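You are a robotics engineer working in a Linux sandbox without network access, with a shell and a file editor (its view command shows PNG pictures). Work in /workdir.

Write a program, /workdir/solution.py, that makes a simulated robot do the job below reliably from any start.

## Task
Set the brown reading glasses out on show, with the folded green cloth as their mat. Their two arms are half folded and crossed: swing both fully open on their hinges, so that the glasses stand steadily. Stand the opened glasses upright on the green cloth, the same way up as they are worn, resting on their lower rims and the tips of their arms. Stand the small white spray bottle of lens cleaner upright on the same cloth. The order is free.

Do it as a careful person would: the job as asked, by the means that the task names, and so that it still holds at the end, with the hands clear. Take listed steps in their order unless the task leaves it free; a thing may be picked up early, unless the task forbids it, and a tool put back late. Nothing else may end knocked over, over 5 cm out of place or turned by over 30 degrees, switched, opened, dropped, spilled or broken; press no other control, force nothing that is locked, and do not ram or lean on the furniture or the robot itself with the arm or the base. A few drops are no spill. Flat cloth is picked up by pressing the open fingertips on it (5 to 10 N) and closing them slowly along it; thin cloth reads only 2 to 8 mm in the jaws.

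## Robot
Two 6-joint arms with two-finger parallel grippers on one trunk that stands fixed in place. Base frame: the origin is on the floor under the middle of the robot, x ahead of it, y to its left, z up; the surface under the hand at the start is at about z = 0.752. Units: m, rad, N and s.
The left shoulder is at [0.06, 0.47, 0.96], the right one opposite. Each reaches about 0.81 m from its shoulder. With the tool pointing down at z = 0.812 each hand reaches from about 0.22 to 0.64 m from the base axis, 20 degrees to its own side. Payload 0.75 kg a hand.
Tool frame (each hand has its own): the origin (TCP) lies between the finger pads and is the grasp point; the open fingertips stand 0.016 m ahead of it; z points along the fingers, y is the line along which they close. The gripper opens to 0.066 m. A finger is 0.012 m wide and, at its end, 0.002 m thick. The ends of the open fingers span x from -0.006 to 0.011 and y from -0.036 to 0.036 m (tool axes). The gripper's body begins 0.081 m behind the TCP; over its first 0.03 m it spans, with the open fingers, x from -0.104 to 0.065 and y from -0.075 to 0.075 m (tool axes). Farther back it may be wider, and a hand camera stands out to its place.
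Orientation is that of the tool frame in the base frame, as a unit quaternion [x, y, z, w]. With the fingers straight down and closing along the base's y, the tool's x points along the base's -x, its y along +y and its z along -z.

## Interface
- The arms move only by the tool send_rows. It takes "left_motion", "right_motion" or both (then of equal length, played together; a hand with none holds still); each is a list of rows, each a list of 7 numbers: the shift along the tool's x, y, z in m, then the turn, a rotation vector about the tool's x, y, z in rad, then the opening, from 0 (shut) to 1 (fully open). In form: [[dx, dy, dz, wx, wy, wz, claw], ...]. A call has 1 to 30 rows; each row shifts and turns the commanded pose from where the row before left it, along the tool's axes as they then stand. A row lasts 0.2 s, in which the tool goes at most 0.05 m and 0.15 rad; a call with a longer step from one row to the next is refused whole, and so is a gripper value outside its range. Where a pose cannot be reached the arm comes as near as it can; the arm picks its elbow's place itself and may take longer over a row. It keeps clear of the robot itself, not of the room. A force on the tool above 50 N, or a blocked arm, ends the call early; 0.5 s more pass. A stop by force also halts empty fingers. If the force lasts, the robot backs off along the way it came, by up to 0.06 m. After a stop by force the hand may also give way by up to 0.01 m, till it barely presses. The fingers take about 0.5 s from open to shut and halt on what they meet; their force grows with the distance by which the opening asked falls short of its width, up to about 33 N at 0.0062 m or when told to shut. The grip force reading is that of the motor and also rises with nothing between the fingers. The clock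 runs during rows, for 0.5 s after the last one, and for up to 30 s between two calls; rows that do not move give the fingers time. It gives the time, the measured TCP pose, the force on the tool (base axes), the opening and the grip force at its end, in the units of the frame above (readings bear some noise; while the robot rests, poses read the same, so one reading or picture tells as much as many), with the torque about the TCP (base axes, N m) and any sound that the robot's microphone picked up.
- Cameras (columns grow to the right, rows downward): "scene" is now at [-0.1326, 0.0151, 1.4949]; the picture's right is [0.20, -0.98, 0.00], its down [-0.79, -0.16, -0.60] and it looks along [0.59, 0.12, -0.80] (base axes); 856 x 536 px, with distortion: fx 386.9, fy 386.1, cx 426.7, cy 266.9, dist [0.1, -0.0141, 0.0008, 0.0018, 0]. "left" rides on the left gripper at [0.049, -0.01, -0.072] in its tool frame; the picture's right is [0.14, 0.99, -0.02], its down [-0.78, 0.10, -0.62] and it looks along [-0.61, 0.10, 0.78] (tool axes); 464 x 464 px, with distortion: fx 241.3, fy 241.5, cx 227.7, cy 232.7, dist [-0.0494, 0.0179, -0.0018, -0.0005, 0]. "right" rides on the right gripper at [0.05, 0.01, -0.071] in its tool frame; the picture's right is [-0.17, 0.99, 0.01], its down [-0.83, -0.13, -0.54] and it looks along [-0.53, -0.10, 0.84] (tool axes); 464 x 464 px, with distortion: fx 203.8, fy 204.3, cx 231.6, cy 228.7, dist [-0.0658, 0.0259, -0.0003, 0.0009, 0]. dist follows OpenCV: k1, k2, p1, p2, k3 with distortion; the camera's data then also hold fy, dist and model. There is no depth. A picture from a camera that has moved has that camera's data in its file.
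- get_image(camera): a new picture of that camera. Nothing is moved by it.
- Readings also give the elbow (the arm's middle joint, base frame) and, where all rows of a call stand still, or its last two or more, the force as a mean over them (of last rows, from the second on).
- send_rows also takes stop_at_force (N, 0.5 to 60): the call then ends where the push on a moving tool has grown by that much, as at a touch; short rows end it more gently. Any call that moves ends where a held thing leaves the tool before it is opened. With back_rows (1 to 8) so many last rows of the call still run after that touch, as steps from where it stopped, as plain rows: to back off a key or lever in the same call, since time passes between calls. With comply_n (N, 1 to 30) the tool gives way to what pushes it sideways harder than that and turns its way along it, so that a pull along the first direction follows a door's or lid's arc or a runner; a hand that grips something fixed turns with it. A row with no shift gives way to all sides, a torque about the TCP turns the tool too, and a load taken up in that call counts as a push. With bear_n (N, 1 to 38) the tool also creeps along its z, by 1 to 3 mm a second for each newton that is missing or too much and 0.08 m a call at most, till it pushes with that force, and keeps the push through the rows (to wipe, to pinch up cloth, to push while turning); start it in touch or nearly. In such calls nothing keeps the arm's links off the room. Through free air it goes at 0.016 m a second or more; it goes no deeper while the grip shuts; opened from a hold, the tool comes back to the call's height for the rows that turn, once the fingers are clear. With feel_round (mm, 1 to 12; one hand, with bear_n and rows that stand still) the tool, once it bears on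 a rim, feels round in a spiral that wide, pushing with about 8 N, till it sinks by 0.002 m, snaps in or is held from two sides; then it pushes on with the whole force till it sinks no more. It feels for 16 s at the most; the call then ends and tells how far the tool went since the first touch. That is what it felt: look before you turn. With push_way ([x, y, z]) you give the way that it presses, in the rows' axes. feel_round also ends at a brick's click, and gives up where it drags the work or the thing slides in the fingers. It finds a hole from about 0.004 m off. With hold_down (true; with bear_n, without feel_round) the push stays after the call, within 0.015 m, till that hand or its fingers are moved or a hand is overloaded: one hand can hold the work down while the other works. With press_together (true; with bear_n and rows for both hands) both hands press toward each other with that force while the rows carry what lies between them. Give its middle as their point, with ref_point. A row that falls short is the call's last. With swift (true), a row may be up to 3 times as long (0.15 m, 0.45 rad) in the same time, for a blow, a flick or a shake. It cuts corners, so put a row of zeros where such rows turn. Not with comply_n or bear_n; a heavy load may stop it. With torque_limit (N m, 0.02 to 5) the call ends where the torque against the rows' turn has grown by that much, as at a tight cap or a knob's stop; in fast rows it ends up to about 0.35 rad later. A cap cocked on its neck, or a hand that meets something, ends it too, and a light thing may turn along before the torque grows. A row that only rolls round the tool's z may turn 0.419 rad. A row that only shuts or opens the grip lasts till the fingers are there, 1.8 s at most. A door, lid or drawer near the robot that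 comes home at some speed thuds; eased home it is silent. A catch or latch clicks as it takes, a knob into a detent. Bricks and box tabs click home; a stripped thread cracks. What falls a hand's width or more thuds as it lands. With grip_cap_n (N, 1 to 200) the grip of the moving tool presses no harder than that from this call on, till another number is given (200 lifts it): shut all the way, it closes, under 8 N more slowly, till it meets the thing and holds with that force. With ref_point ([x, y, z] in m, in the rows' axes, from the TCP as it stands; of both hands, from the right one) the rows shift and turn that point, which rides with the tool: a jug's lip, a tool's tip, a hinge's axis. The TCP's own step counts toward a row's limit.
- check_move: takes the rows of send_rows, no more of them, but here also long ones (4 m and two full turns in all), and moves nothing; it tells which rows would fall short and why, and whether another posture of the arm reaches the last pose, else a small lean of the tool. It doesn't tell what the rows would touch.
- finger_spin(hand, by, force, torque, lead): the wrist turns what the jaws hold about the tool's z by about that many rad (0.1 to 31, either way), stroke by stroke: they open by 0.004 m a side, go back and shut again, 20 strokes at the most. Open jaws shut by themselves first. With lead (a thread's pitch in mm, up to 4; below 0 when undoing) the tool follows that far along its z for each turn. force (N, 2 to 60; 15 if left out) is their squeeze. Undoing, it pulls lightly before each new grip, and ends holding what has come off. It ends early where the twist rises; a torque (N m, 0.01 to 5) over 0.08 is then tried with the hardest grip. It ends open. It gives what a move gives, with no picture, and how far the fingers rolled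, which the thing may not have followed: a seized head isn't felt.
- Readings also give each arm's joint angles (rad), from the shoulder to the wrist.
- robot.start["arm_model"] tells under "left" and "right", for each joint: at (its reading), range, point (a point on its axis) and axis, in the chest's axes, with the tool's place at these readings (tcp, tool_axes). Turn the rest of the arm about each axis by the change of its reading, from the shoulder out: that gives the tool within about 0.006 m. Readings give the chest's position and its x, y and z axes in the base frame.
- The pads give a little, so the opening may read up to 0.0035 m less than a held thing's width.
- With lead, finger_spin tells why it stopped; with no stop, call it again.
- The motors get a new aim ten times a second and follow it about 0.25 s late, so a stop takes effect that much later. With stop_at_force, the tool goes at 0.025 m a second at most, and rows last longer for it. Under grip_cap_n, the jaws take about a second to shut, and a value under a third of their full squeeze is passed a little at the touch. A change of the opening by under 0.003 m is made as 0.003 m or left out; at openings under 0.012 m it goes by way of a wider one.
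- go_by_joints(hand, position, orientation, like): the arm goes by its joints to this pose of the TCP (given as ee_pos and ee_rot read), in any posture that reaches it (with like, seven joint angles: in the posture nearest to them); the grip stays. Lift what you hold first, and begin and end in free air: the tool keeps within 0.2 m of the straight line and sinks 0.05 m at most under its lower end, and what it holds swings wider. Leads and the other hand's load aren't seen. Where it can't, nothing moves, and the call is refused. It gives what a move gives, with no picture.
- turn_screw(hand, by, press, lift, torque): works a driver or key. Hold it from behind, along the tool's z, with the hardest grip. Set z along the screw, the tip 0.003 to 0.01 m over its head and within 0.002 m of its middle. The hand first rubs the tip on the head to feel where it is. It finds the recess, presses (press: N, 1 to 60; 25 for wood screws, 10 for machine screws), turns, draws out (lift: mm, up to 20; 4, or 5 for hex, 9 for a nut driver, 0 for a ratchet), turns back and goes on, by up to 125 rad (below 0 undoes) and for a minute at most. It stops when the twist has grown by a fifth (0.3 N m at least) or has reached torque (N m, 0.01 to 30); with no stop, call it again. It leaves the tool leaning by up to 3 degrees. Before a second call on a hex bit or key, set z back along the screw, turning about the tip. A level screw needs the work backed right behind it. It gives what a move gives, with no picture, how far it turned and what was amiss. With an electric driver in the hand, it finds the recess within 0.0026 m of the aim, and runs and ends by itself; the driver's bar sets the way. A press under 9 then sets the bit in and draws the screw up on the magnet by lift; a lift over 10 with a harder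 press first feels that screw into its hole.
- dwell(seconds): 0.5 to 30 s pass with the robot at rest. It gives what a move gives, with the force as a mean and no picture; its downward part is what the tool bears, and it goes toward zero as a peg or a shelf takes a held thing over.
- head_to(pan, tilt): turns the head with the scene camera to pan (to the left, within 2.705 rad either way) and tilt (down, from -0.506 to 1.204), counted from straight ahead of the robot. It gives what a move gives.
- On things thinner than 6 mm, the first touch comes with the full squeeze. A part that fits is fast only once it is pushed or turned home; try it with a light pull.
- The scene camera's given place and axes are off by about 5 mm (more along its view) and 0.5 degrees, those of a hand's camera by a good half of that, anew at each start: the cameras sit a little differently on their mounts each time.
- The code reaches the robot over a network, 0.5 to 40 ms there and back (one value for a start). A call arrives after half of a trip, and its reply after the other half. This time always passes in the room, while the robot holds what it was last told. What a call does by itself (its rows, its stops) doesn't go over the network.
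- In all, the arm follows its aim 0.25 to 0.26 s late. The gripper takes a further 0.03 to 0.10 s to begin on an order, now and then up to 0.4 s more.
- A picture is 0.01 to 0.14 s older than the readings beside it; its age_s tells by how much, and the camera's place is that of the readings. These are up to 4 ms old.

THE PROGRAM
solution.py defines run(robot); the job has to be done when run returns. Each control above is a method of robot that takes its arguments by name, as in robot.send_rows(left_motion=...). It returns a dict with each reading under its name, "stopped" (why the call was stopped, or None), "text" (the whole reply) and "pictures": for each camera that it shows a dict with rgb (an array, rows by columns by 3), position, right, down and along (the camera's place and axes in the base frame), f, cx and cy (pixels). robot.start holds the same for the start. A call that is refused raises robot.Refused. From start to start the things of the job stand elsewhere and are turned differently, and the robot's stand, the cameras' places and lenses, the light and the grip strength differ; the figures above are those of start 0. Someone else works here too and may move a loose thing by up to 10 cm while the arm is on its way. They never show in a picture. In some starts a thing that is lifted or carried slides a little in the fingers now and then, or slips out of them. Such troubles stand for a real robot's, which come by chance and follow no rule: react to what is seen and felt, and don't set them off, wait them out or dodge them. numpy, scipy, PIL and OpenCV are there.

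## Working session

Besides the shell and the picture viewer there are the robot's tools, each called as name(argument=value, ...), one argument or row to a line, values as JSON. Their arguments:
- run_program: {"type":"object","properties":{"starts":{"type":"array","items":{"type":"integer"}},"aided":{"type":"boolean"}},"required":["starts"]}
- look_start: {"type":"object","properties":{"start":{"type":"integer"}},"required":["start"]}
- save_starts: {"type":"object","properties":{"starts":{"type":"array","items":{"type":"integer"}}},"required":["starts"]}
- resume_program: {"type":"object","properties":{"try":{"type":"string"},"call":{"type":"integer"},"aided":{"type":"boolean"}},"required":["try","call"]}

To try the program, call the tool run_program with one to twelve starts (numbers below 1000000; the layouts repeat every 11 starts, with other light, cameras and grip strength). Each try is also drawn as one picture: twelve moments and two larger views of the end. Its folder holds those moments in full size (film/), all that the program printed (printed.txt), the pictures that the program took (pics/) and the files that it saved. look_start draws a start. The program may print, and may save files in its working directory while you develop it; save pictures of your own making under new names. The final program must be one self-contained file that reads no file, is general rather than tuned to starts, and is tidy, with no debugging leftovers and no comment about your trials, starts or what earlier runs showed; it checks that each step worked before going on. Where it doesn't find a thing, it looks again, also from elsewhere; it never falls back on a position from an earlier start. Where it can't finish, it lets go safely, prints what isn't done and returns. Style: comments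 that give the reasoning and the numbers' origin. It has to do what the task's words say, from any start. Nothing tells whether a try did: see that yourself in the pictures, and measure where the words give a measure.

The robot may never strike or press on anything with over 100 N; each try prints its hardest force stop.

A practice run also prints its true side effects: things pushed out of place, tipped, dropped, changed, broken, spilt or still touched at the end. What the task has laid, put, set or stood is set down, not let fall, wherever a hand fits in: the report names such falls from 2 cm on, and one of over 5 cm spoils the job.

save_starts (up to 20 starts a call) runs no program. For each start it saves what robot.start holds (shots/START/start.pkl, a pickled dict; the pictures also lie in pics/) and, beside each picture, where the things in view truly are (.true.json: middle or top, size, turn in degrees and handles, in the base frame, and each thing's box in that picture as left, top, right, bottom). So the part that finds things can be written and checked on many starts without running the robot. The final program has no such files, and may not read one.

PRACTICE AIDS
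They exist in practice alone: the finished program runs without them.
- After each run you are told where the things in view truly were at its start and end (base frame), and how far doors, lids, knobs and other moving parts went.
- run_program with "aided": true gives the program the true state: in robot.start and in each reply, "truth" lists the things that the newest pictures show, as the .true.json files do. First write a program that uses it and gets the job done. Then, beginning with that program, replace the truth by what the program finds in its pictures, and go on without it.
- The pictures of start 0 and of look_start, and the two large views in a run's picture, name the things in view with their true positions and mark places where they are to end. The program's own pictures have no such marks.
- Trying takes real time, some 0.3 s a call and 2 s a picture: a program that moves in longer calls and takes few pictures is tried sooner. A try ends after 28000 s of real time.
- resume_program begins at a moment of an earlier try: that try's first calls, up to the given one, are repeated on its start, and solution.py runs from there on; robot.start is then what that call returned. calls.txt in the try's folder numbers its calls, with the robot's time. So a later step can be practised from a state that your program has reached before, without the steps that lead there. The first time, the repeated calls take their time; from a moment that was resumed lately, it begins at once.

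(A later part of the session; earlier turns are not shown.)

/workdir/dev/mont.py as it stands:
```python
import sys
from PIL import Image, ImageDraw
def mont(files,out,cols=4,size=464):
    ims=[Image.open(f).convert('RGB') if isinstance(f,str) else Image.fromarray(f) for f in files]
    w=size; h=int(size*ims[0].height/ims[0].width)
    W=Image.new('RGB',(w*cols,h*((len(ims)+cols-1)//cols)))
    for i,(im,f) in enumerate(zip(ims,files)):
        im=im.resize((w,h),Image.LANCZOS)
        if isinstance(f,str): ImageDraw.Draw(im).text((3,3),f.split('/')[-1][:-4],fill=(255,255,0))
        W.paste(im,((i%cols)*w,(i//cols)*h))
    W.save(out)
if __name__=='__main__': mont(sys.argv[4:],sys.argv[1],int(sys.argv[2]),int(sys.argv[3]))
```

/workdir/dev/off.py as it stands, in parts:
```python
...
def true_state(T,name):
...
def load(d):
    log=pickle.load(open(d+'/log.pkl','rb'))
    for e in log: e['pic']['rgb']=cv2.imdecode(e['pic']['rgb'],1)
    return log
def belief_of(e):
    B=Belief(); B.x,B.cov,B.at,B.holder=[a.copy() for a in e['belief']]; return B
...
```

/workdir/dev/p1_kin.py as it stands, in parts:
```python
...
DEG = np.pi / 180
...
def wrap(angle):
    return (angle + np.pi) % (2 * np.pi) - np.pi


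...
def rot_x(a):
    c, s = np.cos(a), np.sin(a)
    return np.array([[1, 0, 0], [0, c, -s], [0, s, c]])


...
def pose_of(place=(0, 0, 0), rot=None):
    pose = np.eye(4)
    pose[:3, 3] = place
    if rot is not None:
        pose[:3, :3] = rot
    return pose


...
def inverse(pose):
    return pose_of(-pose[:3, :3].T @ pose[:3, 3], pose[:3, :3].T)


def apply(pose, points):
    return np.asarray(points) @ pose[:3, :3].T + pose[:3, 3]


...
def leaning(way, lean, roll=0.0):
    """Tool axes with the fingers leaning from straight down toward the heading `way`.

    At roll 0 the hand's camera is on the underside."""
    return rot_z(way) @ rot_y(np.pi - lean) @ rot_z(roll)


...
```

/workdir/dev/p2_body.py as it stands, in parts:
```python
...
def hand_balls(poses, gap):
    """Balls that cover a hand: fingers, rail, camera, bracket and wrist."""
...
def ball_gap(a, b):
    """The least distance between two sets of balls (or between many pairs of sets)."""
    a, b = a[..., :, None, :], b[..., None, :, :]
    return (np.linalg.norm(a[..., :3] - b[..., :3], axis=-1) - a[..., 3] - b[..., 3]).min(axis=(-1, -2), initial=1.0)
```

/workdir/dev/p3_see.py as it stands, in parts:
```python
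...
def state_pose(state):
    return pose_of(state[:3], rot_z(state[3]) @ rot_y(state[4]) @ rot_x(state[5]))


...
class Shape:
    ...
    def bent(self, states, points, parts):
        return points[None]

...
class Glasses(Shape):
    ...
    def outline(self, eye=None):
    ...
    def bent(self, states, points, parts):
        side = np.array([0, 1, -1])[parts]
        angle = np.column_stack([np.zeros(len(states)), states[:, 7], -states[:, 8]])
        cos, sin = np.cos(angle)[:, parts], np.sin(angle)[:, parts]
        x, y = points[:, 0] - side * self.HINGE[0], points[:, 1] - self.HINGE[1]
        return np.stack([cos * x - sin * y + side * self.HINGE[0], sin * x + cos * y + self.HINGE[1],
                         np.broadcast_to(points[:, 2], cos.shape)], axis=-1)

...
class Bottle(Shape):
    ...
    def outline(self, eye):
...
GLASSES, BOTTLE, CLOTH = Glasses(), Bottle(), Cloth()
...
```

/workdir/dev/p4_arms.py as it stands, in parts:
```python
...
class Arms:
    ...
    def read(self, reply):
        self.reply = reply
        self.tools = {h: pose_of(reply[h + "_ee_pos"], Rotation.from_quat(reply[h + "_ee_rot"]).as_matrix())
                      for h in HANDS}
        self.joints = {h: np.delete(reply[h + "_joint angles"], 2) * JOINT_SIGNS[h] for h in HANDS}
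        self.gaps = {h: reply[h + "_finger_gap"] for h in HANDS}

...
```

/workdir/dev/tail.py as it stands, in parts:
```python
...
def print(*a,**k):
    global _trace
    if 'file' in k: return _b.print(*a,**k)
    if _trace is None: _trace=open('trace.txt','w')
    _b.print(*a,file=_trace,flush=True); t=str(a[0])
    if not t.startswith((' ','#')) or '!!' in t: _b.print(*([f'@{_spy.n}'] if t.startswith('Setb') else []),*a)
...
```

```bash
cd /workdir && cat dev/off.py dev/ed.py dev/show.py dev/tr.py; ls runs/009_start2; nproc; free -g
```

```text
import sys,pickle,glob,time,os; sys.path.insert(0,'dev')
from mont import mont
for f in ('p1_kin','p2_body','p3_see','p4_arms','p5_plan','p6_job'):
    if os.path.exists(f'dev/{f}.py'): exec(compile(open(f'dev/{f}.py').read(),f'dev/{f}.py','exec'))
np.set_printoptions(precision=1,suppress=True,linewidth=200)
def mkview(e):
    r=e['read']
    return View(e['cam'],e['pic'],{h:np.delete(r[h+'_joint angles'],2)*JOINT_SIGNS[h] for h in HANDS},{h:pose_of(r[h+'_ee_pos'],Rotation.from_quat(r[h+'_ee_rot']).as_matrix()) for h in HANDS},{h:r[h+'_finger_gap'] for h in HANDS})
def true_state(T,name):
    if name=='glasses':
        l,r=T['reading glasses left temple'],T['reading glasses right temple']
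        a,b=np.array(l['pivot']),np.array(r['pivot']); D=(np.linalg.norm(a-b)+T['reading glasses']['size'][0]*.954)/2; X=unit(a-b); Z=np.array(l['axis']); Z=unit(Z-X*(Z@X))
        R=np.c_[X,np.cross(Z,X),Z]@rot_x(1.4*DEG)
        return np.r_[pose_state(pose_of((a+b)/2-R@[0,-.3,.231]*D,R),np.zeros(6)),D,l['now']*DEG,r['now']*DEG]
    if name=='bottle':
        b=T['spray bottle']; return np.r_[b['centre'][:2],b['foot_top_z'][0],0,0,0,b['size'][2]/.083]
    c=T['folded cleaning cloth']; k=np.array(c['corners'])[:,:2]; e1=(k[1]-k[0]+k[2]-k[3])/2; e2=(k[2]-k[1]+k[3]-k[0])/2
    if np.linalg.norm(e1)>np.linalg.norm(e2): e1,e2=e2,e1
    s=(np.linalg.norm(e1)+np.linalg.norm(e2))/(.1486+.167)
    return np.r_[k.mean(0),c['centre'][2]-.01*s,heading(e1),0,0,s]
def fmt(d): 
    d=np.array(d); d[3:6]=wrap(d[3:6]); return np.r_[d[:3]*1e3,d[3:6]/DEG,d[6]*(1e3 if len(d)>7 else 100),d[7:]/DEG]
def overlay(view,eye,items,crop=None,size=360):
    im=(255*(view.rgb/255.)**.7).astype('uint8'); im[view.clear==0]=im[view.clear==0]//2+np.uint8([0,0,60]); Z=3
    im=cv2.resize(im,None,fx=Z,fy=Z,interpolation=cv2.INTER_CUBIC); allp=[]
    for shape,st,col in items:
        o=shape.outline(apply(inverse(state_pose(st)),eye[:3,3])/st[6]); px=view.pixels(apply(inverse(eye),shape.placed(st[None],o[0],o[2])[0])); allp.append(px)
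        rad=max(1,int(np.ptp(px,axis=0).max()/70+.5))
        for u in np.clip(px,-9,2000): cv2.circle(im,tuple(int(a) for a in np.round(u*Z+1)),min(rad,3),col,-1)
    p=np.clip(np.vstack(allp),0,[view.width,view.height])*Z; c=(p.min(0)+p.max(0))/2; h=max(np.ptp(p,axis=0).max()*.62,40) if crop is None else crop*Z
    return cv2.resize(cv2.getRectSubPix(im,(int(2*h),int(2*h)),tuple(map(float,c))),(size,size),interpolation=cv2.INTER_AREA)
SH={'glasses':GLASSES,'bottle':BOTTLE,'cloth':CLOTH}
def load(d):
    log=pickle.load(open(d+'/log.pkl','rb'))
    for e in log: e['pic']['rgb']=cv2.imdecode(e['pic']['rgb'],1)
    return log
def belief_of(e):
    B=Belief(); B.x,B.cov,B.at,B.holder=[a.copy() for a in e['belief']]; return B
def job_of(e):
    class R: pass
    r=R(); r.start=e['read']; r.Refused=Exception
    J=Job(r); J.belief.restore(belief_of(e)); return J
def sub(f,a,b):
    s=open(f).read(); assert s.count(a)==1,(f,a,s.count(a)); open(f,'w').write(s.replace(a,b))
def between(f,a,b,new):
    s=open(f).read(); i=s.index(a); j=s.index(b,i); open(f,'w').write(s[:i]+new+s[j:])
KIN,BODY,SEE,ARMS,PLAN,JOB,TAIL=['dev/'+n+'.py' for n in 'p1_kin p2_body p3_see p4_arms p5_plan p6_job tail'.split()]
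# usage: show.py rundir cols size call numbers...  -> v/a.png (pictures with fitted outlines)
exec(open('dev/off.py').read())
ims=[]; size=int(sys.argv[3])
for e in load(sys.argv[1]):
    if str(e['n']) not in sys.argv[4:]: continue
    v=mkview(e); im=cv2.resize((255*(v.rgb/255.)**.65).astype('uint8'),None,fx=2,fy=2,interpolation=cv2.INTER_CUBIC)
    for name,st,eye in e.get('fits',[]):
        sh=SH[name]; o=sh.outline(apply(inverse(state_pose(st)),eye[:3,3])/st[6])
        for u in np.clip(v.pixels(apply(inverse(eye),sh.placed(st[None],o[0],o[2])[0])),-9,2000): cv2.circle(im,tuple(int(a) for a in np.round(u*2+.5)),2 if e['cam']!='scene' else 1,(255,255,0),-1)
    if e['cam']=='scene': im=im[180:900,496:1216]
    im=cv2.resize(im,(size,size),interpolation=cv2.INTER_AREA); cv2.putText(im,f"{e['n']}{e['cam'][0]}",(3,14),0,.5,(255,255,255)); ims.append(im)
mont(ims,'v/a.png',int(sys.argv[2]),size)
# usage: tr.py rundir thing from to : truth over time
exec(open('dev/off.py').read())
key={'b':'spray bottle','g':'reading glasses','c':'folded cleaning cloth'}[sys.argv[2]]; last=None
for e in pickle.load(open(sys.argv[1]+'/log.pkl','rb')):
    t=e['truth'].get(key)
    if t and int(sys.argv[3])<=e['n']<=int(sys.argv[4]):
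        o=[t.get(k) for k in ('centre','yaw','tilt','foot_top_z','top_z') if k in t]
        if o!=last: print(e['n'],e['read']['time_s'],*o)
        last=o
calls.txt
film
film.png
log.pkl
moves.txt
pics
printed.txt
solution.py
trace.txt
2
               total        used        free      shared  buff/cache   available
Mem:               3           0           3           0           0           3
Swap:              0           0           0
```

```bash
cd /workdir && head -c 9000 runs/009_start2/trace.txt | cut -c1-170
```

```text
#0 t=0 find cloth
   #4 search cloth scene ['0.81/0.66@[0.26 0.02]', '0.80/0.66@[0.26 0.02]', '0.79/0.66@[0.26 0.02]']
      ok [287 16 698 -115 0 -0 92] err [-5.7 -2.3 16.2 0.2 0.0 -0.0 -0.0]
   #6 l:cloth sup 0.64 seen 1.00 sur 2.2 L1.00 [0.64] gaps [65.9 65.9]
   #6 l:cloth sup 0.48 seen 1.00 sur 2.1 L1.00 [0.48] gaps [65.9 65.9]
   #6 l:cloth sup 0.46 seen 1.00 sur 2.0 L1.00 [0.46] gaps [65.9 65.9]
   #6 l:cloth sup 0.49 seen 1.00 sur 3.2 L1.00 [0.49] gaps [65.9 65.9]
   #6 l:cloth sup 0.64 seen 1.00 sur 2.2 L1.00 [0.64] gaps [65.9 65.9]
      ok [294 16 687 -114 -0 -0 93] err [1.3 -3.0 5.3 0.6 -0.1 -0.1 0.4]
#6 t=16 find glasses
   #9 search glasses scene ['0.83/0.48@[0.49 -0.11]', '0.66/0.42@[0.68 0.76]', '0.58/0.33@[0.52 -0.77]']
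      ok [493 -108 690 177 0 0 127 35 40] err [1.0 -0.8 6.7 -0.3 0.1 0.4 -1.6 0.7 -1.0] fold [34.8 40.7]
   #11 r:glasses sup 0.76 seen 1.00 sur 1.4 L1.00 [0.75 0.75 0.68] gaps [65.9 65.9]
      ok [496 -107 686 177 0 0 129 35 41] err [4.0 0.2 2.9 0.1 0.1 0.5 -0.3 0.6 0.5] fold [34.8 40.7]
#11 t=30 find bottle
   #14 search bottle scene ['0.76/0.68@[0.55 0.08]', '0.68/0.54@[0.54 -0.35]', '0.65/0.65@[0.60 -0.12]']
      ok [548 82 680 -173 0 -0 83] err [17.7 8.9 -4.0 0.0 0.0 -0.1 -9.8]
   #16 l:bottle sup 0.72 seen 1.00 sur 4.4 L1.00 [0.51 0.81 0.77] gaps [65.9 65.9]
      ok [532 74 692 -171 0 -0 87] err [1.9 1.5 8.1 0.0 0.1 -0.3 -5.5]
#16 t=41 pick_up glasses 1
   cloth right 0.88 [-0.59 0.00 -0.81] h0.035
   push right 4.58 [0.30 -0.06 0.73] -45 z [0.56 -0.56 -0.62] x [-0.60 0.24 -0.76] 0.5
   cloth right 0.88 [-0.31 0.00 -0.95] h0.035
   push right inf
   cloth right 0.92 [-0.59 0.00 -0.81] h0.035
   push right 4.49 [0.33 0.09 0.73] -75 z [0.56 -0.56 -0.62] x [-0.60 0.24 -0.76] 0.5
   cloth right 0.84 [-0.31 0.00 -0.95] h0.035
   push right inf
   cloth right 0.91 [-0.72 0.00 -0.69] h0.035
   push right 3.67 [0.33 -0.09 0.73] 0 z [0.61 -0.35 -0.71] x [-0.61 0.35 -0.71] 0.5
   cloth right inf [-0.72 0.00 -0.69] h0.035
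   push right 4.36 [0.36 0.12 0.73] -135 z [0.68 -0.18 -0.71] x [0.46 -0.64 0.61] 0.5
   cloth right 0.48 [0.00 -0.14 -0.99] h0.035
   push right inf
   cloth right 1.14 [0.00 -0.14 -0.99] h0.035
   grasp right z [-0.72 0.00 -0.69] x [-0.69 0.00 0.72]
   #19 r:glasses sup 0.75 seen 1.00 sur 1.0 L1.00 [0.72 0.74 0.74] gaps [65.9 65.9]
      ok [490 -111 691 178 -0 0 127 35 41] err [-1.3 -3.4 8.3 0.2 -0.0 0.6 -2.0 0.6 0.6] fold [34.8 40.7]
   #21 r:glasses sup 0.72 seen 0.89 sur 2.0 L1.00 [0.66 0.66 0.79] gaps [65.9 65.9]
      ok [493 -111 689 178 -0 0 129 35 41] err [0.8 -3.1 5.6 0.3 -0.1 0.5 -0.4 0.4 0.7] fold [34.8 40.7]
   #24 r:glasses sup 0.62 seen 0.69 sur 1.6 L1.00 [0.53 0.44 0.78] gaps [65.9 36.0]
      ok [494 -110 687 178 -0 0 130 35 41] err [1.8 -3.0 4.0 0.2 -0.0 0.5 0.6 0.4 0.6] fold [34.8 40.7]
   #27 r:glasses sup 0.70 seen 0.33 sur 2.5 L1.00 [0.54 0.00 0.78] gaps [65.9 2.8]
      ok [491 -114 704 -177 -6 -7 130 35 41] err [-0.1 0.5 5.8 3.7 -4.9 -9.3 0.8 0.6 0.4] fold [34.6 40.9]
#27 t=64 open_arm 1 right
   push right 2.46 [0.33 -0.09 0.72] 0 z [0.53 -0.31 -0.79] x [-0.53 0.60 -0.59] 0.5
   #30 r:glasses sup 0.68 seen 0.33 sur 1.8 L1.00 [0.50 0.00 0.79] gaps [65.9 2.8]
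      ok [328 -86 725 -1 0 4 130 35 41] err [2.4 -3.6 3.2 1.0 -6.4 -5.8 0.8 0.6 0.4] fold [34.6 40.9]
   #32 l:glasses sup 0.46 seen 0.62 sur 2.9 L1.00 [0.32 0.62 0.35] gaps [65.9 2.8]
      ok [333 -85 727 -1 6 6 129 35 41] err [6.9 -4.5 5.5 1.7 -1.1 -3.7 -1.2 0.6 0.2] fold [34.6 40.9]
   #34 l:glasses sup 0.59 seen 0.70 sur 2.3 L1.00 [0.53 0.71 0.49] gaps [0.0 2.8]
      ok [331 -84 726 -1 6 9 129 35 41] err [5.5 -4.0 4.0 1.9 -0.2 -1.1 -0.9 0.6 0.2] fold [34.6 40.9]
   #42 l:glasses sup 0.51 seen 0.70 sur 1.2 L1.00 [0.37 0.68 0.41] gaps [65.7 2.7]
      ok [333 -84 727 1 6 11 129 0 40] err [7.1 -3.4 3.2 3.0 -0.5 0.4 0.0 0.3 -0.6] fold [-0.0 40.9]
#42 t=94 open_arm 2 right
   push right 0.75 [0.33 -0.06 0.72] -45 z [0.50 -0.50 -0.71] x [-0.50 0.50 -0.71] 0.74
   #44 r:glasses sup 0.70 seen 0.30 sur 1.5 L1.00 [0.46 0.00 0.84] gaps [65.7 2.7]
      ok [333 -58 724 -45 2 -2 129 -1 41] err [7.1 -2.8 3.1 3.0 2.8 -2.2 0.1 -0.6 0.3] fold [0.0 40.9]
   #46 l:glasses sup 0.50 seen 0.68 sur 1.7 L1.00 [0.37 0.63 0.41] gaps [65.7 2.7]
      ok [332 -57 724 -46 -0 -2 129 -0 42] err [6.5 -1.9 2.7 2.2 0.8 -1.6 -0.6 -0.3 0.9] fold [0.0 40.9]
   #48 l:glasses sup 0.58 seen 0.77 sur 1.1 L1.00 [0.50 0.70 0.51] gaps [0.0 2.7]
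      ok [332 -57 724 -47 -0 -1 129 -0 41] err [6.5 -1.4 2.8 1.1 0.8 -1.3 -0.7 -0.1 0.5] fold [0.0 40.9]
   #57 l:glasses sup 0.54 seen 0.74 sur 1.1 L1.00 [0.34 0.61 0.59] gaps [65.9 2.8]
      ok [330 -55 724 -46 -1 0 129 1 0] err [6.1 -0.3 4.1 2.1 0.5 0.9 0.1 1.1 0.4] fold [0.0 -0.0]
#57 t=120 stand_on_cloth glasses right
   cloth right 0.49 [-0.71 0.05 -0.70] h0.035
   #60 r:glasses sup 0.55 seen 0.19 sur 1.3 L1.00 [0.50 0.00 0.54] gaps [65.9 2.8]
   #60 r:glasses sup 0.47 seen 0.38 sur 2.3 L1.00 [0.51 0.00 0.40] gaps [65.9 2.8]
      ok [297 -5 719 -20 -23 -5 129 1 1] err [4.6 -0.3 -4.0 5.5 -23.0 -4.7 -0.3 0.7 1.0] fold [0.0 -0.0]
   #60 r:cloth sup 0.57 seen 0.25 sur 3.2 L1.00 [0.57] gaps [65.9 2.8]
#60 t=128 put_down glasses right
#64 !! ['stops so far: 1, the hardest at 50 N', 'stopped in row 2 (right hand): the force on the tool passed its limit at 50 N (the readings are from after the stop); the
Setback: the right hand was stopped: stopped in row 2 (right hand): the force on the tool passed its limit at 50 N (the readings are from after the stop); the commanded p
#64 t=132 free_hands
   #65 r:glasses sup 0.29 seen 0.47 sur 2.7 L1.00 [0.54 0.00 0.02] gaps [65.9 2.8]
   #65 r:glasses sup 0.34 seen 0.71 sur 3.9 L1.00 [0.52 0.13 0.03] gaps [65.9 2.8]
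#65 t=132 let_go glasses right
#66 !! ['stops so far: 1, the hardest at 50 N']
#67 !! ['stops so far: 1, the hardest at 50 N']
#68 !! ['stops so far: 1, the hardest at 50 N']
#68 t=138 find glasses
#69 !! ['stops so far: 1, the hardest at 50 N']
#70 !! ['stops so far: 1, the hardest at 50 N']
   #71 search glasses left ['0.80/0.52@[0.31 -0.01]', '0.80/0.54@[0.31 -0.01]', '0.80/0.53@[0.31 -0.00]']
      ok [312 -10 692 -28 -0 -2 129 2 1] err [10.4 -7.0 -0.7 4.2 -2.7 2.6 -0.1 1.7 1.0] fold [-0.0 0.0]
#72 !! ['stops so far: 1, the hardest at 50 N']
   #73 l:glasses sup 0.57 seen 1.00 sur 1.3 L1.00 [0.53 0.39 0.75] gaps [65.9 32.6]
      ok [311 -8 695 -29 1 -3 129 2 1] err [9.9 -4.5 1.7 3.7 -1.8 2.2 -0.2 2.2 0.7] fold [-0.0 0.0]
#73 t=151 pick_up glasses
   cloth right 0.35 [0.00 0.00 -1.00] h0.035
   cloth left 0.36 [0.00 0.00 -1.00] h0.035
   cloth right 0.45 [-0.31 0.00 -0.95] h0.035
   cloth right 0.45 [-0.31 0.00 -0.95] h0.035
   grasp right z [0.00 0.00 -1.00] x [-1.00 0.00 -0.00]
#74 !! ['stops so far: 1, the hardest at 50 N']
#75 !! ['stops so far: 1, the hardest at 50 N']
   #76 r:glasses sup 0.52 seen 0.69 sur 2.5 L1.00 [0.54 0.47 0.00] gaps [65.9 65.7]
      ok [310 -7 694 -30 2 -3 129 3 -0] err [8.6 -3.3 1.6 2.0 -0.5 2.2 -0.1 2.9 -0.2] fold [-0.0 0.0]
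#77 !! ['stops so far: 1, the hardest at 50 N']
   #78 r:glasses sup 0.68 seen 0.88 sur 3.7 L1.00 [0.82 0.32 0.76] gaps [65.9 65.7]
      ok [307 -6 697 -31 2 -4 129 2 0] err [6.0 -2.9 4.0 1.7 -0.8 0.8 -0.5 1.8 0.5] fold [-0.0 0.0]
#79 !! ['stops so far: 1, the hardest at 50 N']
   #80 r:glasses sup 0.61 seen 0.54 sur 1.6 L1.00 [0.61 0.52 0.00] gaps [65.9 65.7]
      ok [307 -6 696 -31 2 -5 129 2 0] err [5.5 -2.8 3.4 1.7 -0.7 0.5 -0.3 1.7 0.5] fold [-0.0 0.0]
#81 !! ['stops so far: 1, the hardest at 50 N']
#82 !! ['stops so far: 1, the hardest at 50 N']
   #83 r:glasses sup 0.45 seen 0.46 sur 1.6 L1.00 [0.44 0.31 0.00] gaps [65.9 35.1]
      ok [306 -6 697 -31 2 -5 129 2 1] err [4.2 -2.8 3.7 1.8 -0.6 0.4 -0.4 1.6 0.6] fold [-0.0 0.0]
#84 !! ['stops so far: 1, the hardest at 50 N']
#85 !! ['stops so far: 1, the hardest at 50 N']
   #86 r:glasses sup 0.49 seen 0.22 sur 4.5 L1.00 [0.48 0.40 0.00] gaps [65.9 0.1]
      ok [295 -10 708 -33 22 -11 129 2 1] err [-4.0 -5.5 -5.0 -1.7 18.1 -6.6 -1.1 1.6 0.6] fold [0.0 0.0]
#86 t=178 stand_on_cloth glasses right
   cloth right 0.38 [0.33 0.09 -0.94] h0.035
#87 !! ['stops so far: 1, the hardest at 50 N']
   #88 r:glasses sup 0.55 seen 0.18 sur 1.5 L1.00 [0.64 0.26 0.00] gaps [65.9 0.1]
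   #88 r:glasses sup 0.45 seen 0.47 sur 4.1 L1.00 [0.55 0.35 0.12] gaps [65.9 0.1]
      ok [318 5 712 55 27 -1 129 2 1] err [9.4 -13.2 -27.2 -4.5 45.4 -9.5 -0.4 1.6 0.6] fold [0.0 0.0]
   #88 r:cloth sup 0.42 seen 0.36 sur 3.1 L1.00 [0.42] gaps [65.9 0.1]
      ok [292 18 689 -114 -0 -0 91] err [-0.6 -0.1 7.3 1.2 -0.1 -0.5 -1.5]
#88 t=183 put_down glasses right
#89 !! ['stops so far: 1, the hardest at 50 N']
#90 !! ['stops so far: 1, the hardest at 50 N']
#91 !! ['stops so far: 1, the hardest at 50 N']
#92 !! ['stops so far: 1, the hardest at 50 N']
#93 !! ['stops so far: 1, the hardest at 50 N']
   #94 r:glasses sup 0.26 seen 0.98 sur 4.0 L1.00 [0.26 0.14 0.37] gaps [65.9 65.9]
#95 !! ['stops so far: 1,
```

```bash
cd /workdir && head -c 6000 runs/009_start5/trace.txt | cut -c1-170
```

```text
#0 t=0 find cloth
   #4 search cloth scene ['1.00/0.69@[0.36 0.25]', '1.00/0.69@[0.36 0.25]', '1.00/0.69@[0.36 0.25]']
      ok [352 245 760 -102 0 -0 101] err [3.9 1.1 6.5 0.2 0.2 -0.1 1.3]
   #6 l:cloth sup 0.66 seen 1.00 sur 1.6 L1.00 [0.66] gaps [66.0 66.0]
   #6 l:cloth sup 0.42 seen 1.00 sur 2.0 L1.00 [0.42] gaps [66.0 66.0]
   #6 l:cloth sup 0.43 seen 1.00 sur 1.9 L1.00 [0.43] gaps [66.0 66.0]
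   #6 l:cloth sup 0.51 seen 1.00 sur 3.5 L1.00 [0.51] gaps [66.0 66.0]
   #6 l:cloth sup 0.66 seen 1.00 sur 1.6 L1.00 [0.66] gaps [66.0 66.0]
      ok [346 239 758 -102 0 -0 100] err [-1.3 -4.9 3.6 -0.5 0.1 -0.0 0.5]
#6 t=13 find glasses
   #9 search glasses scene ['0.81/0.45@[0.53 0.00]', '0.61/0.34@[0.65 -0.76]', '0.48/0.35@[0.58 -0.26]']
      ok [529 3 758 94 0 0 129 34 41] err [1.3 -0.7 2.7 0.5 0.0 -0.2 -3.3 -0.4 -0.3] fold [34.8 40.8]
   #11 l:glasses sup 0.68 seen 1.00 sur 1.5 L1.00 [0.70 0.70 0.54] gaps [66.0 66.0]
      ok [525 5 759 93 0 -0 130 36 41] err [-2.6 1.7 3.8 -0.6 0.3 -0.3 -2.2 0.8 -0.1] fold [34.8 40.8]
#11 t=26 find bottle
   #14 search bottle scene ['1.00/0.83@[0.59 0.13]', '1.00/0.82@[0.59 0.13]', '0.99/0.81@[0.59 0.13]']
      ok [590 134 760 -169 0 0 101] err [-3.8 -0.1 3.6 0.0 0.0 0.1 1.3]
   #16 l:bottle sup 0.73 seen 1.00 sur 1.8 L1.00 [0.65 0.75 0.70] gaps [66.0 66.0]
      ok [589 136 757 -165 0 0 100] err [-4.8 1.9 1.2 0.0 0.3 0.2 0.2]
#16 t=36 pick_up glasses 1
   cloth left 0.42 [-0.59 -0.17 -0.79] h0.035
   push left inf
   cloth left 0.58 [-0.72 -0.19 -0.67] h0.035
   push left inf
   cloth right inf [0.59 -0.28 -0.76] h0.035
   push right 3.22 [0.51 0.03 0.79] 75 z [-0.53 -0.31 -0.79] x [-0.84 0.09 0.53] 0.57
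   cloth right inf [0.59 -0.28 -0.76] h0.035
   push right 3.68 [0.48 0.00 0.79] 105 z [-0.76 0.20 -0.62] x [-0.64 -0.34 0.68] 0.5
   cloth right inf [0.72 -0.24 -0.65] h0.035
   push right 2.47 [0.48 0.00 0.79] 105 z [-0.59 0.16 -0.79] x [-0.72 -0.54 0.44] 0.5
   cloth left 0.39 [-0.31 -0.39 -0.87] h0.035
   push left inf
   cloth left 0.44 [-0.31 -0.39 -0.87] h0.035
   push left inf
   cloth right inf [0.72 -0.24 -0.65] h0.035
   grasp right z [0.72 -0.24 -0.65] x [-0.69 -0.25 -0.68]
   #19 r:glasses sup 0.74 seen 1.00 sur 3.1 L1.00 [0.69 0.72 0.76] gaps [66.0 66.0]
      ok [528 5 760 94 0 0 132 35 41] err [0.5 1.3 4.0 0.5 0.2 0.0 -0.6 0.1 0.3] fold [34.8 40.8]
   #21 r:glasses sup 0.64 seen 0.93 sur 1.4 L1.00 [0.55 0.69 0.70] gaps [66.0 66.0]
      ok [529 5 760 94 0 0 132 35 41] err [1.3 1.0 3.9 0.7 0.3 0.1 -0.3 0.0 0.2] fold [34.8 40.8]
   #24 r:glasses sup 0.33 seen 0.49 sur 1.2 L1.00 [0.31 0.30 0.36] gaps [66.0 36.0]
Setback: the glasses: not where expected
#24 t=56 free_hands
#25 t=58 find glasses
   #29 search glasses left ['0.91/0.61@[0.53 -0.01]', '0.75/0.52@[0.53 -0.01]', '0.74/0.51@[0.53 -0.01]']
      ok [512 -9 758 88 -1 -1 132 34 40] err [-14.5 6.1 2.3 0.5 -0.9 -1.7 -0.8 4.9 4.5] fold [28.8 35.6]
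   #32 r:glasses sup 0.55 seen 1.00 sur 5.5 L1.00 [0.71 0.13 0.58] gaps [66.0 66.0]
   #34 r:glasses sup 0.36 seen 1.00 sur 5.3 L1.00 [0.22 0.40 0.56] gaps [66.0 66.0]
   #37 search glasses scene ['0.67/0.38@[0.53 -0.01]', '0.55/0.31@[0.64 -0.73]', '0.48/0.36@[0.59 -0.17]']
      ok [526 -14 759 88 -0 -0 132 35 41] err [-1.5 0.7 3.1 0.4 -0.0 -0.5 -0.8 6.0 5.4] fold [28.8 35.6]
   #39 r:glasses sup 0.54 seen 1.00 sur 4.1 L1.00 [0.67 0.11 0.66] gaps [66.0 66.0]
   #41 r:glasses sup 0.47 seen 1.00 sur 4.4 L1.00 [0.60 0.51 0.10] gaps [66.0 66.0]
      ok [644 -733 759 -50 -0 0 132 35 41] err [117.2 -718.4 3.5 -137.6 -0.1 -0.1 -1.1 6.1 5.5] fold [28.8 35.6]
   #44 r:glasses sup 0.18 seen 1.00 sur 4.9 L1.00 [0.14 0.17 0.23] gaps [66.0 66.0]
   #46 r:glasses sup 0.12 seen 1.00 sur 3.9 L1.00 [0.02 0.20 0.22] gaps [66.0 66.0]
      ok [591 -166 759 -13 0 -0 132 35 41] err [64.2 -151.5 3.9 -100.0 0.0 -0.3 -1.3 6.0 5.4] fold [28.8 35.6]
   #48 r:glasses sup 0.09 seen 0.99 sur 0.8 L1.00 [0.16 0.01 0.00] gaps [66.0 66.0]
   #50 r:glasses sup 0.10 seen 1.00 sur 0.9 L1.00 [0.18 0.01 0.00] gaps [66.0 66.0]
   #53 search glasses scene ['0.75/0.42@[0.52 -0.01]', '0.49/0.30@[0.78 0.60]', '0.47/0.33@[0.59 -0.16]']
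      ok [523 -11 758 88 -0 -1 133 35 41] err [-4.2 3.8 2.7 0.9 -0.1 -0.8 -0.3 5.9 5.3] fold [28.8 35.6]
   #55 r:glasses sup 0.55 seen 1.00 sur 4.1 L1.00 [0.68 0.11 0.67] gaps [66.0 66.0]
   #57 r:glasses sup 0.48 seen 1.00 sur 4.6 L1.00 [0.63 0.49 0.13] gaps [66.0 66.0]
      ok [783 604 759 -51 -0 -0 132 35 41] err [256.4 619.0 3.7 -138.7 -0.0 -0.3 -0.9 6.1 5.4] fold [28.8 35.6]
   #60 l:glasses sup 0.16 seen 1.00 sur 3.8 L1.00 [0.08 0.33 0.14] gaps [66.0 66.0]
   #62 l:glasses sup 0.17 seen 1.00 sur 3.5 L1.00 [0.10 0.09 0.35] gaps [66.0 66.0]
      ok [590 -162 759 -13 0 -0 132 35 41] err [63.4 -147.7 4.0 -100.1 0.0 -0.4 -1.3 6.0 5.4] fold [28.8 35.6]
   #65 r:glasses sup 0.09 seen 1.00 sur 4.4 L1.00 [0.18 0.00 0.00] gaps [66.0 66.0]
   #67 r:glasses sup 0.05 seen 0.88 sur 0.7 L1.00 [0.09 0.00 0.01] gaps [66.0 66.0]
   #69 search glasses right ['0.89/0.62@[0.52 -0.02]', '0.88/0.62@[0.52 -0.02]', '0.88/0.62@[0.52 -0.02]']
      ok [520 -25 764 88 1 -1 133 34 40] err [-6.8 -10.6 8.3 0.3 1.5 -0.8 -0.1 5.4 4.6] fold [28.8 35.6]
   #71 r:glasses sup 0.51 seen 0.88 sur 1.5 L1.00 [0.58 0.31 0.51] gaps [66.0 66.0]
      ok [520 -25 763 88 1 -1 133 34 40] err [-6.6 -9.8 7.9 0.3 1.4 -0.9 -0.2 5.4 4.3] fold [28.8 35.6]
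#71 t=176 pick_up glasses 1
   cloth right inf [0.59 -0.11 -0.80] h0.035
   push right 1.55 [0.48 -0.03 0.80] 105 z [-0.35 -0.61 -0.71] x [-0.57 -0.46 0.68] 0.5
   cloth right inf [0.72 -0.05 -0.69] h0.035
   push right 0.95 [0.51 -0.03 0.80] 60 z [-0.44 -0.44 -0.79] x [-0.72 -0.36 0.59] 0.57
   cloth right inf [0.59 -0.11 -0.80] h0.035
   push right 1.27 [0.48 0.03 0.80] 60 z [-0.61 -0.35 -0.71] x [-0.61 -0.35 0.71] 0.57
   cloth right inf [0.31 -0.33 -0.89] h0.035
   cloth right inf [0.31 -0.33 -0.89] h0.035
   cloth left 0.44 [-0.59 -0.28 -0.76] h0.035
   grasp right z [0.59 -0.11 -0.80] x [-0.81 -0.08 -0.58]
   #73 r:glasses sup 0.46 seen 
```

```bash
cd /workdir && python3 dev/show.py runs/009_start5 3 420 21 24 29 32 34 39; cp v/a.png v/b.png; python3 dev/tr.py runs/009_start5 g 19 32; sed -n 1,400p runs/009_start5/moves.txt | awk '$1>=20 && $1<=28' | cut -c1-200; python3 dev/show.py runs/009_start2 3 420 57 60 65 83 86 88
```

```text
19 49.7 [0.572, 0.006, 0.778] 94.0 1 [0.756, 0.8]
24 56.4 [0.572, 0.006, 0.778] 94.0 1 [0.755, 0.8]
29 70.8 [0.572, -0.017, 0.778] 87.0 1 [0.756, 0.8]
20 53.9 right 17 [0.5584, -0.0279, 0.8296] [0.571, 0.953, 0.0, 1.031, 0.899, 0.721, -1.943] F [-5.4, -4.8, 5.2] gap 0.066 0.0 other 0.066
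22 55.0 right 2 [0.5557, -0.0227, 0.8076] [0.583, 1.004, 0.0, 0.997, 0.88, 0.716, -1.909] F [-20.8, -13.2, 5.2] gap 0.036 0.2 other 0.066
23 56.4 right 4 [0.5675, 0.012, 0.7827] [0.62, 1.201, 0.0, 0.681, 0.773, 0.77, -1.74] F [-25.1, -18.3, 6.4] gap 0.036 0.0 other 0.066
25 58.3 right 6 [0.5497, -0.0544, 0.8296] [0.536, 0.885, 0.0, 1.154, 0.923, 0.737, -1.983] F [20.6, 12.1, -7.7] gap 0.036 0.1 other 0.066
26 64.9 right 30 [0.3024, -0.3305, 1.1264] [0.559, -0.379, 0.0, 1.745, -0.051, 1.567, -0.086] F [9.4, 7.6, 7.9] gap 0.036 0.1 other 0.066
27 66.4 right 5 [0.3315, -0.4094, 1.1245] [0.25, -0.38, 0.0, 1.752, -0.044, 1.569, -0.087] F [7.6, 3.5, 2.7] gap 0.036 0.2 other 0.066
28 70.8 left 19 [0.4553, 0.0591, 0.959] [0.803, 0.562, 0.0, 1.121, 0.005, 1.145, -0.049] F [-17.2, 18.2, -5.0] gap 0.066 0.1 other 0.036
```

View /workdir/v/b.png

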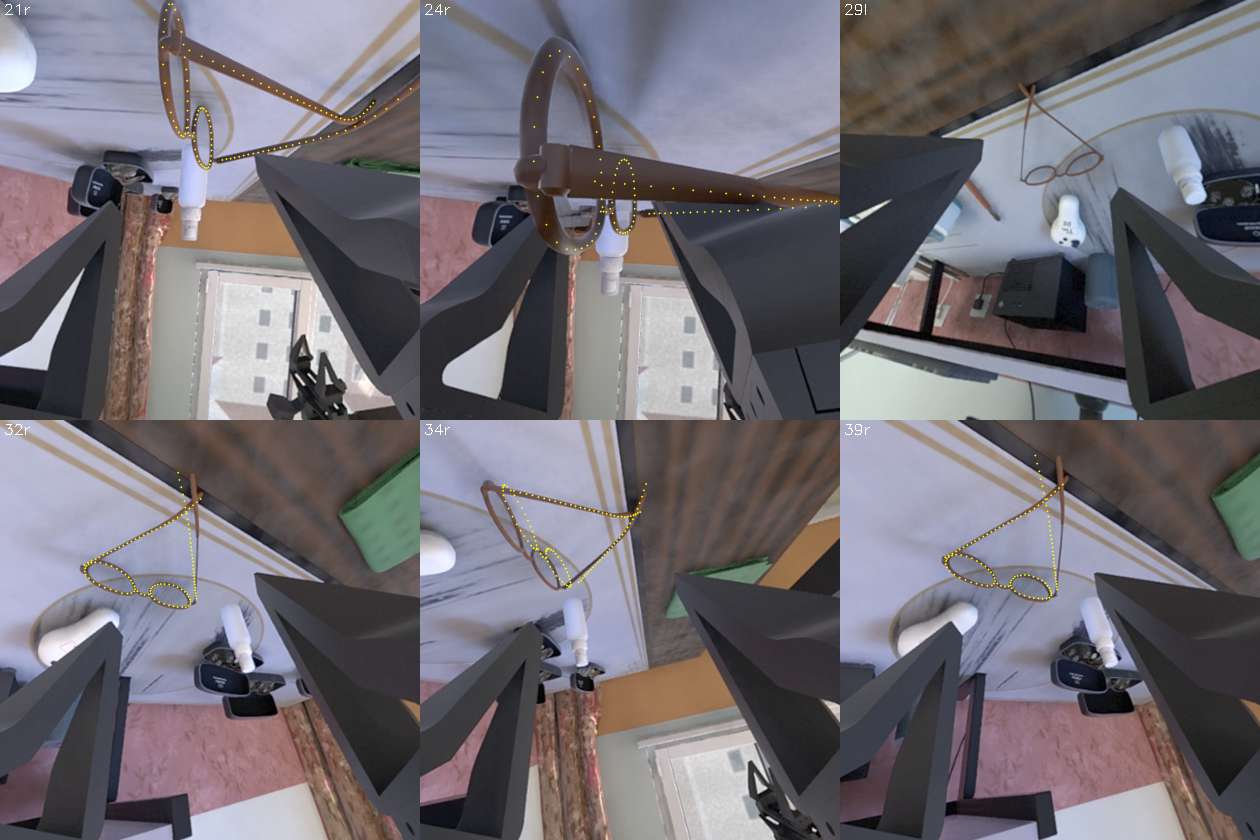

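View /workdir/v/a.png

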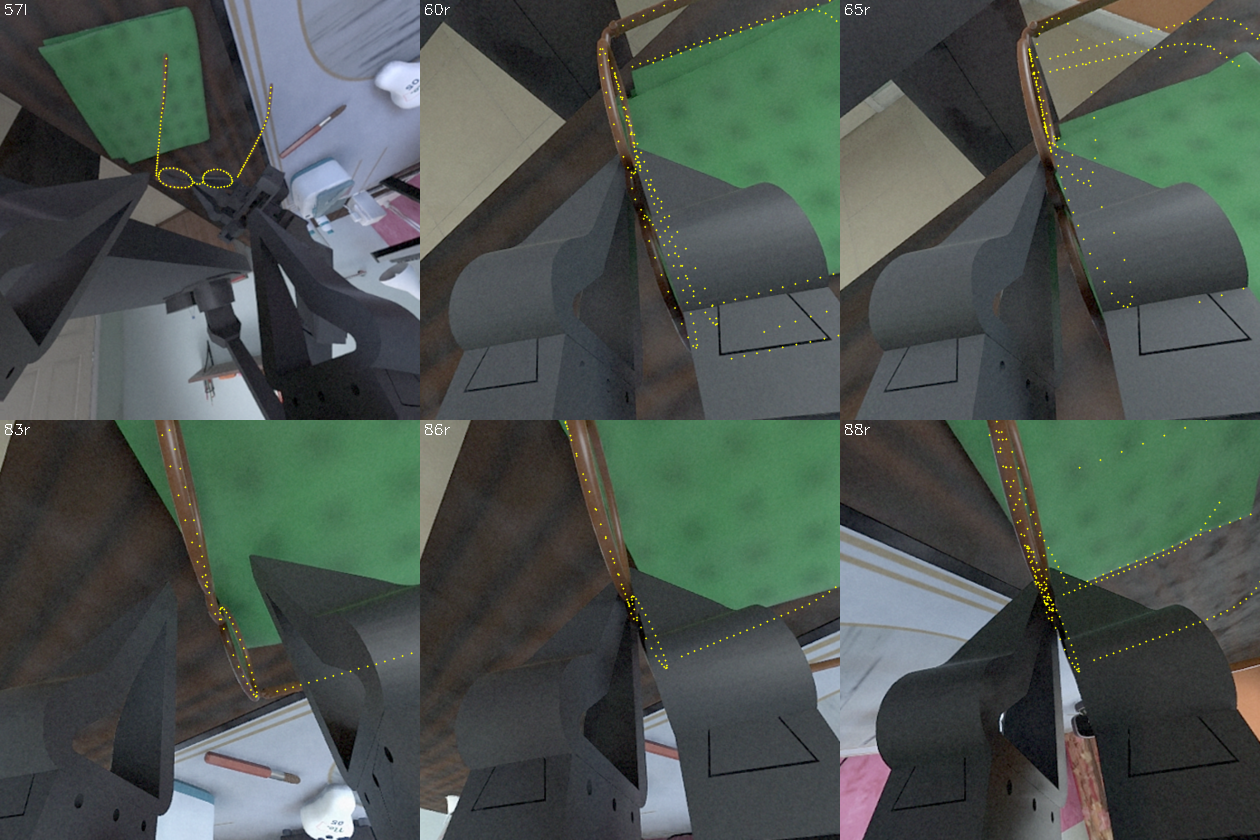

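```bash
cd /workdir && cat > dev/t9.py <<'E'
exec(open('dev/off.py').read())
st=np.r_[np.zeros(6),0.132,35*DEG,41*DEG]
pts,_,parts=GLASSES.outline(); P=GLASSES.bent(st[None],pts,parts)[0]*st[6]
def wedge(hold,gap):
    p=apply(inverse(hold),P[parts>0]); t=np.clip((0.017-p[:,2])/0.072,0,1.3)
    out=np.array([abs(p[:,0])-(0.008+0.015*t),gap/2-abs(p[:,1]),abs(p[:,1])-gap/2-0.003-0.03*t,p[:,2]-0.017])
    return (np.linalg.norm(np.maximum(out,0),axis=0)+np.minimum(out.max(0),0)).min()
B=np.c_[P,np.zeros(len(P))]
for along in (0,18,36,46):
  for roll in (0,np.pi):
    o=[]
    for a in (-24,-12,0,12,24):
        h=pose_of(GLASSES.BRIDGE*st[6],rot_x(a*DEG)@leaning(0,along*DEG,roll)); hb=hand_balls(h,0.024)
        o.append(f"{wedge(h,.036)*1e3:3.0f}/{wedge(h,.024)*1e3:3.0f}/{ball_gap(hb[:6],B[parts>0])*1e3:3.0f}/{ball_gap(hb[6:],B)*1e3:3.0f}")
    print(along,round(roll),' | '.join(o))
# bottle tilt samples on the cloth
for d in sorted(glob.glob('runs/00[89]*')+glob.glob('runs/010*')):
    last=None; c=None
    for e in pickle.load(open(d+'/log.pkl','rb')):
        T=e['truth']; B_=belief_of(e)
        if 'folded cleaning cloth' in T and 'cloth' in B_:
            c=true_state(T,'cloth')
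            if abs(wrap(c[3]-B_['cloth'][3]))>2: c[3]+=np.pi
        b=T.get('spray bottle')
        if b and c is not None and 'bottle' not in B_.holder:
            p=apply(inverse(state_pose(c)),b['centre'])/c[6]
            cap=[v for k,v in T.items() if k.startswith('spray') and k!='spray bottle']
            if abs(p[:2]).max()<.08 and b['centre']!=last: print(d,e['n'],p*1e3,b['tilt'],(state_pose(c)[:3,:3].T@(np.array(cap[0]['centre'])-b['centre']))*1e3 if cap else list(T))
            last=b['centre']
E
python3 dev/t9.py
```

```text
0 0  20/ 24/ 28/ 47 |  26/ 30/ 31/ 57 |  30/ 34/ 35/ 57 |  33/ 37/ 38/ 58 |  33/ 37/ 37/ 60
0 3  20/ 24/ 28/ 47 |  26/ 30/ 31/ 57 |  30/ 34/ 35/ 57 |  33/ 37/ 38/ 58 |  33/ 37/ 37/ 60
18 0  11/ 16/ 21/ 43 |  19/ 23/ 27/ 43 |  25/ 29/ 30/ 44 |  31/ 33/ 34/ 45 |  34/ 37/ 37/ 46
18 3  11/ 16/ 21/ 44 |  19/ 23/ 27/ 54 |  25/ 29/ 30/ 54 |  31/ 33/ 34/ 54 |  34/ 37/ 37/ 55
36 0   2/  5/ 11/ 29 |  10/ 13/ 18/ 31 |  18/ 20/ 25/ 31 |  25/ 26/ 28/ 32 |  30/ 31/ 32/ 33
36 3   2/  5/ 11/ 39 |  10/ 13/ 18/ 42 |  18/ 20/ 25/ 42 |  25/ 26/ 28/ 42 |  30/ 31/ 32/ 43
46 0  -3/ -1/  4/ 23 |   4/  7/ 11/ 24 |  12/ 14/ 17/ 26 |  20/ 21/ 21/ 26 |  27/ 27/ 25/ 26
46 3  -3/ -1/  4/ 31 |   4/  7/ 11/ 35 |  12/ 14/ 17/ 35 |  20/ 21/ 21/ 35 |  27/ 27/ 25/ 36
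runs/008_start9 142 [-1.9  2.3 56. ] 2 [ 0.9 -0.4 59. ]
runs/009_start0 92 [-6.7  6.9 57. ] 5 [-4.  3. 56.]
runs/009_start1 107 [-9.2 -8.3 58.4] 1 [ 0.9 -1.1 59. ]
runs/009_start1 175 [43.7 13.  34.6] 81 [6.5 4.3 2. ]
runs/009_start3 109 [ 12.7 -10.   56.8] 11 [-5.2 -9.5 58. ]
runs/009_start4 97 [-4.5 -5.8 57. ] 10 [-7.1 -7.  62. ]
```

View /workdir/start0/pics/000_scene.png

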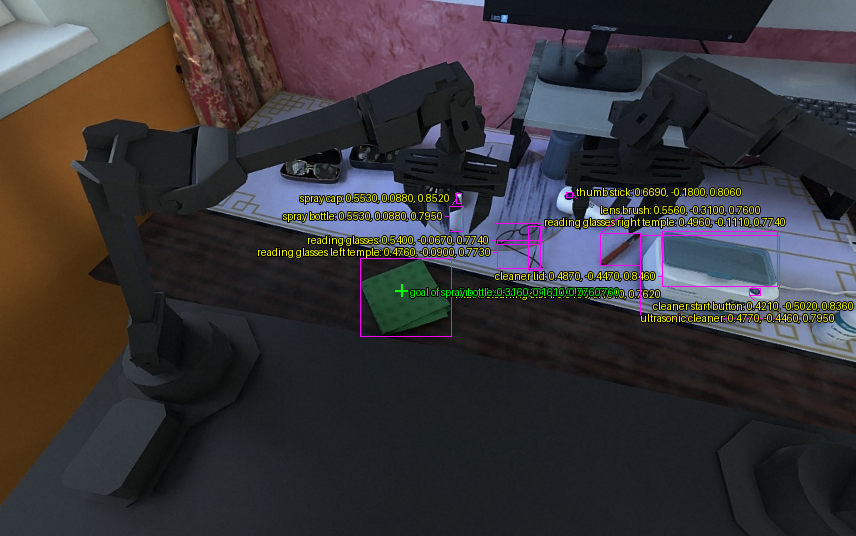

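```bash
cd /workdir && tail -32 solution.py; python3 - <<'E'
import pickle
log=pickle.load(open('runs/009_start0/log.pkl','rb'))
T=log[-1]['truth']
for k in T:
    if 'spray' in k or 'cloth' in k: print(T[k])
E
```

```text
    try: _job=Job(_spy); _job.run()
    except Exception: print(_tb.format_exc()[-900:])
    print('cpu',round(_time.process_time()-t),'desk',round(_job.planner.desk,4),*[_f(_job.belief[h][:6]/DEG) for h in HANDS])
    for e in _spy.log: e['pic']['rgb']=cv2.imencode('.png',e['pic']['rgb'])[1]
    _pk.dump(_spy.log,open('log.pkl','wb'))

def run(robot):
    global _spy,_job
    _spy=_Spy(robot); J=_job=Job(_spy); A=J.arms; P=J.planner; L=J.lookout; B=J.belief
    Fit.is_plain=lambda s,share: s.support()>.38
    out=open('exp.txt','w')
    try:
        for s in THINGS: L.find(s)
        L.look(CLOTH,['left']); L.look(CLOTH,['right'])
        hand=J.pick_up(BOTTLE)
        c,chart,i=P.to_cloth(BOTTLE,hand,P.hold_of(BOTTLE,hand),P.pose(BOTTLE)); A.follow(hand,chart.way_to(i)); R=chart.poses[i][:3,:3]
        pts=[(x,y*(1-2*(k%2))) for k,x in enumerate((0,15,30,-15,-30)) for y in (-30,-15,0,15,30)]+[(0,0),(15,15),(-15,-15)]
        for x,y in pts:
            J.must_hold(BOTTLE,hand)
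            goal=pose_of(apply(P.pose(CLOTH),np.array([x,y,13.5])/1e3*P.size(CLOTH)),R); hold=P.hold_of(BOTTLE,hand)
            A.straight(hand, shifted(goal, UP * 0.012) @ hold, 0.008, within=0.0015)
            A.straight(hand, goal @ hold, 0.004)
            A.grip(hand,[.034,.038,.045,.055,.066,.066,.066,.066,.066,.066,.066,.066]); A.picture(hand)
            T=_spy.truth; b=T['spray bottle']; u=unit(np.array(T['spray cap']['centre'])-b['centre']); ct=_true_state(T,'cloth')
            if np.cos(ct[3]-B['cloth'][3])<0: ct[3]+=np.pi
            C=inverse(state_pose(ct)); foot=apply(C,np.array(b['centre'])-u*max(b['size'])/2)/ct[6]
            print(x,y,'foot',_f(foot*1e3,0),'tilt',b['tilt'],_f((C[:3,:3]@u)[:2]/DEG,0),'dyaw',round(wrap(ct[3]-B['cloth'][3])/DEG),file=out,flush=True)
            if b['tilt']>30: break
            A.grip(hand,[.055,.045,.038,0,0,0,0]); A.straight(hand,shifted(A.true_tool(hand),UP*.025),.01); B.loosen('bottle',SLIDE/2)
    except Exception: print(_tb.format_exc()[-500:])
    for e in _spy.log: e['pic']['rgb']=cv2.imencode('.png',e['pic']['rgb'])[1]
    _pk.dump(_spy.log,open('log.pkl','wb'))
{'name': 'folded cleaning cloth', 'centre': [0.316, 0.161, 0.762], 'corners': [[0.428, 0.152, 0.757], [0.339, 0.271, 0.764], [0.205, 0.171, 0.766], [0.294, 0.052, 0.766]], 'top_z': 0.772}
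{'name': 'spray bottle', 'centre': [0.318, 0.171, 0.809], 'size': [0.032, 0.032, 0.083], 'yaw': -119.0, 'tilt': 5, 'foot_top_z': [0.766, 0.852]}
{'name': 'spray button', 'centre': [0.318, 0.176, 0.868], 'handles': [[0.319, 0.177, 0.873]], 'moves': 'slides', 'axis': [-0.01, -0.08, -1.0], 'now': -0.0, 'shut_open': [0.0, 0.004]}
{'name': 'spray cap', 'centre': [0.318, 0.176, 0.865], 'size': [0.019, 0.018, 0.023], 'yaw': -119.0, 'tilt': 5, 'foot_top_z': [0.853, 0.878]}
{'name': 'spray pump', 'centre': [0.318, 0.172, 0.817], 'size': [0.024, 0.023, 0.086], 'yaw': -119.0, 'tilt': 5, 'foot_top_z': [0.773, 0.86]}
```

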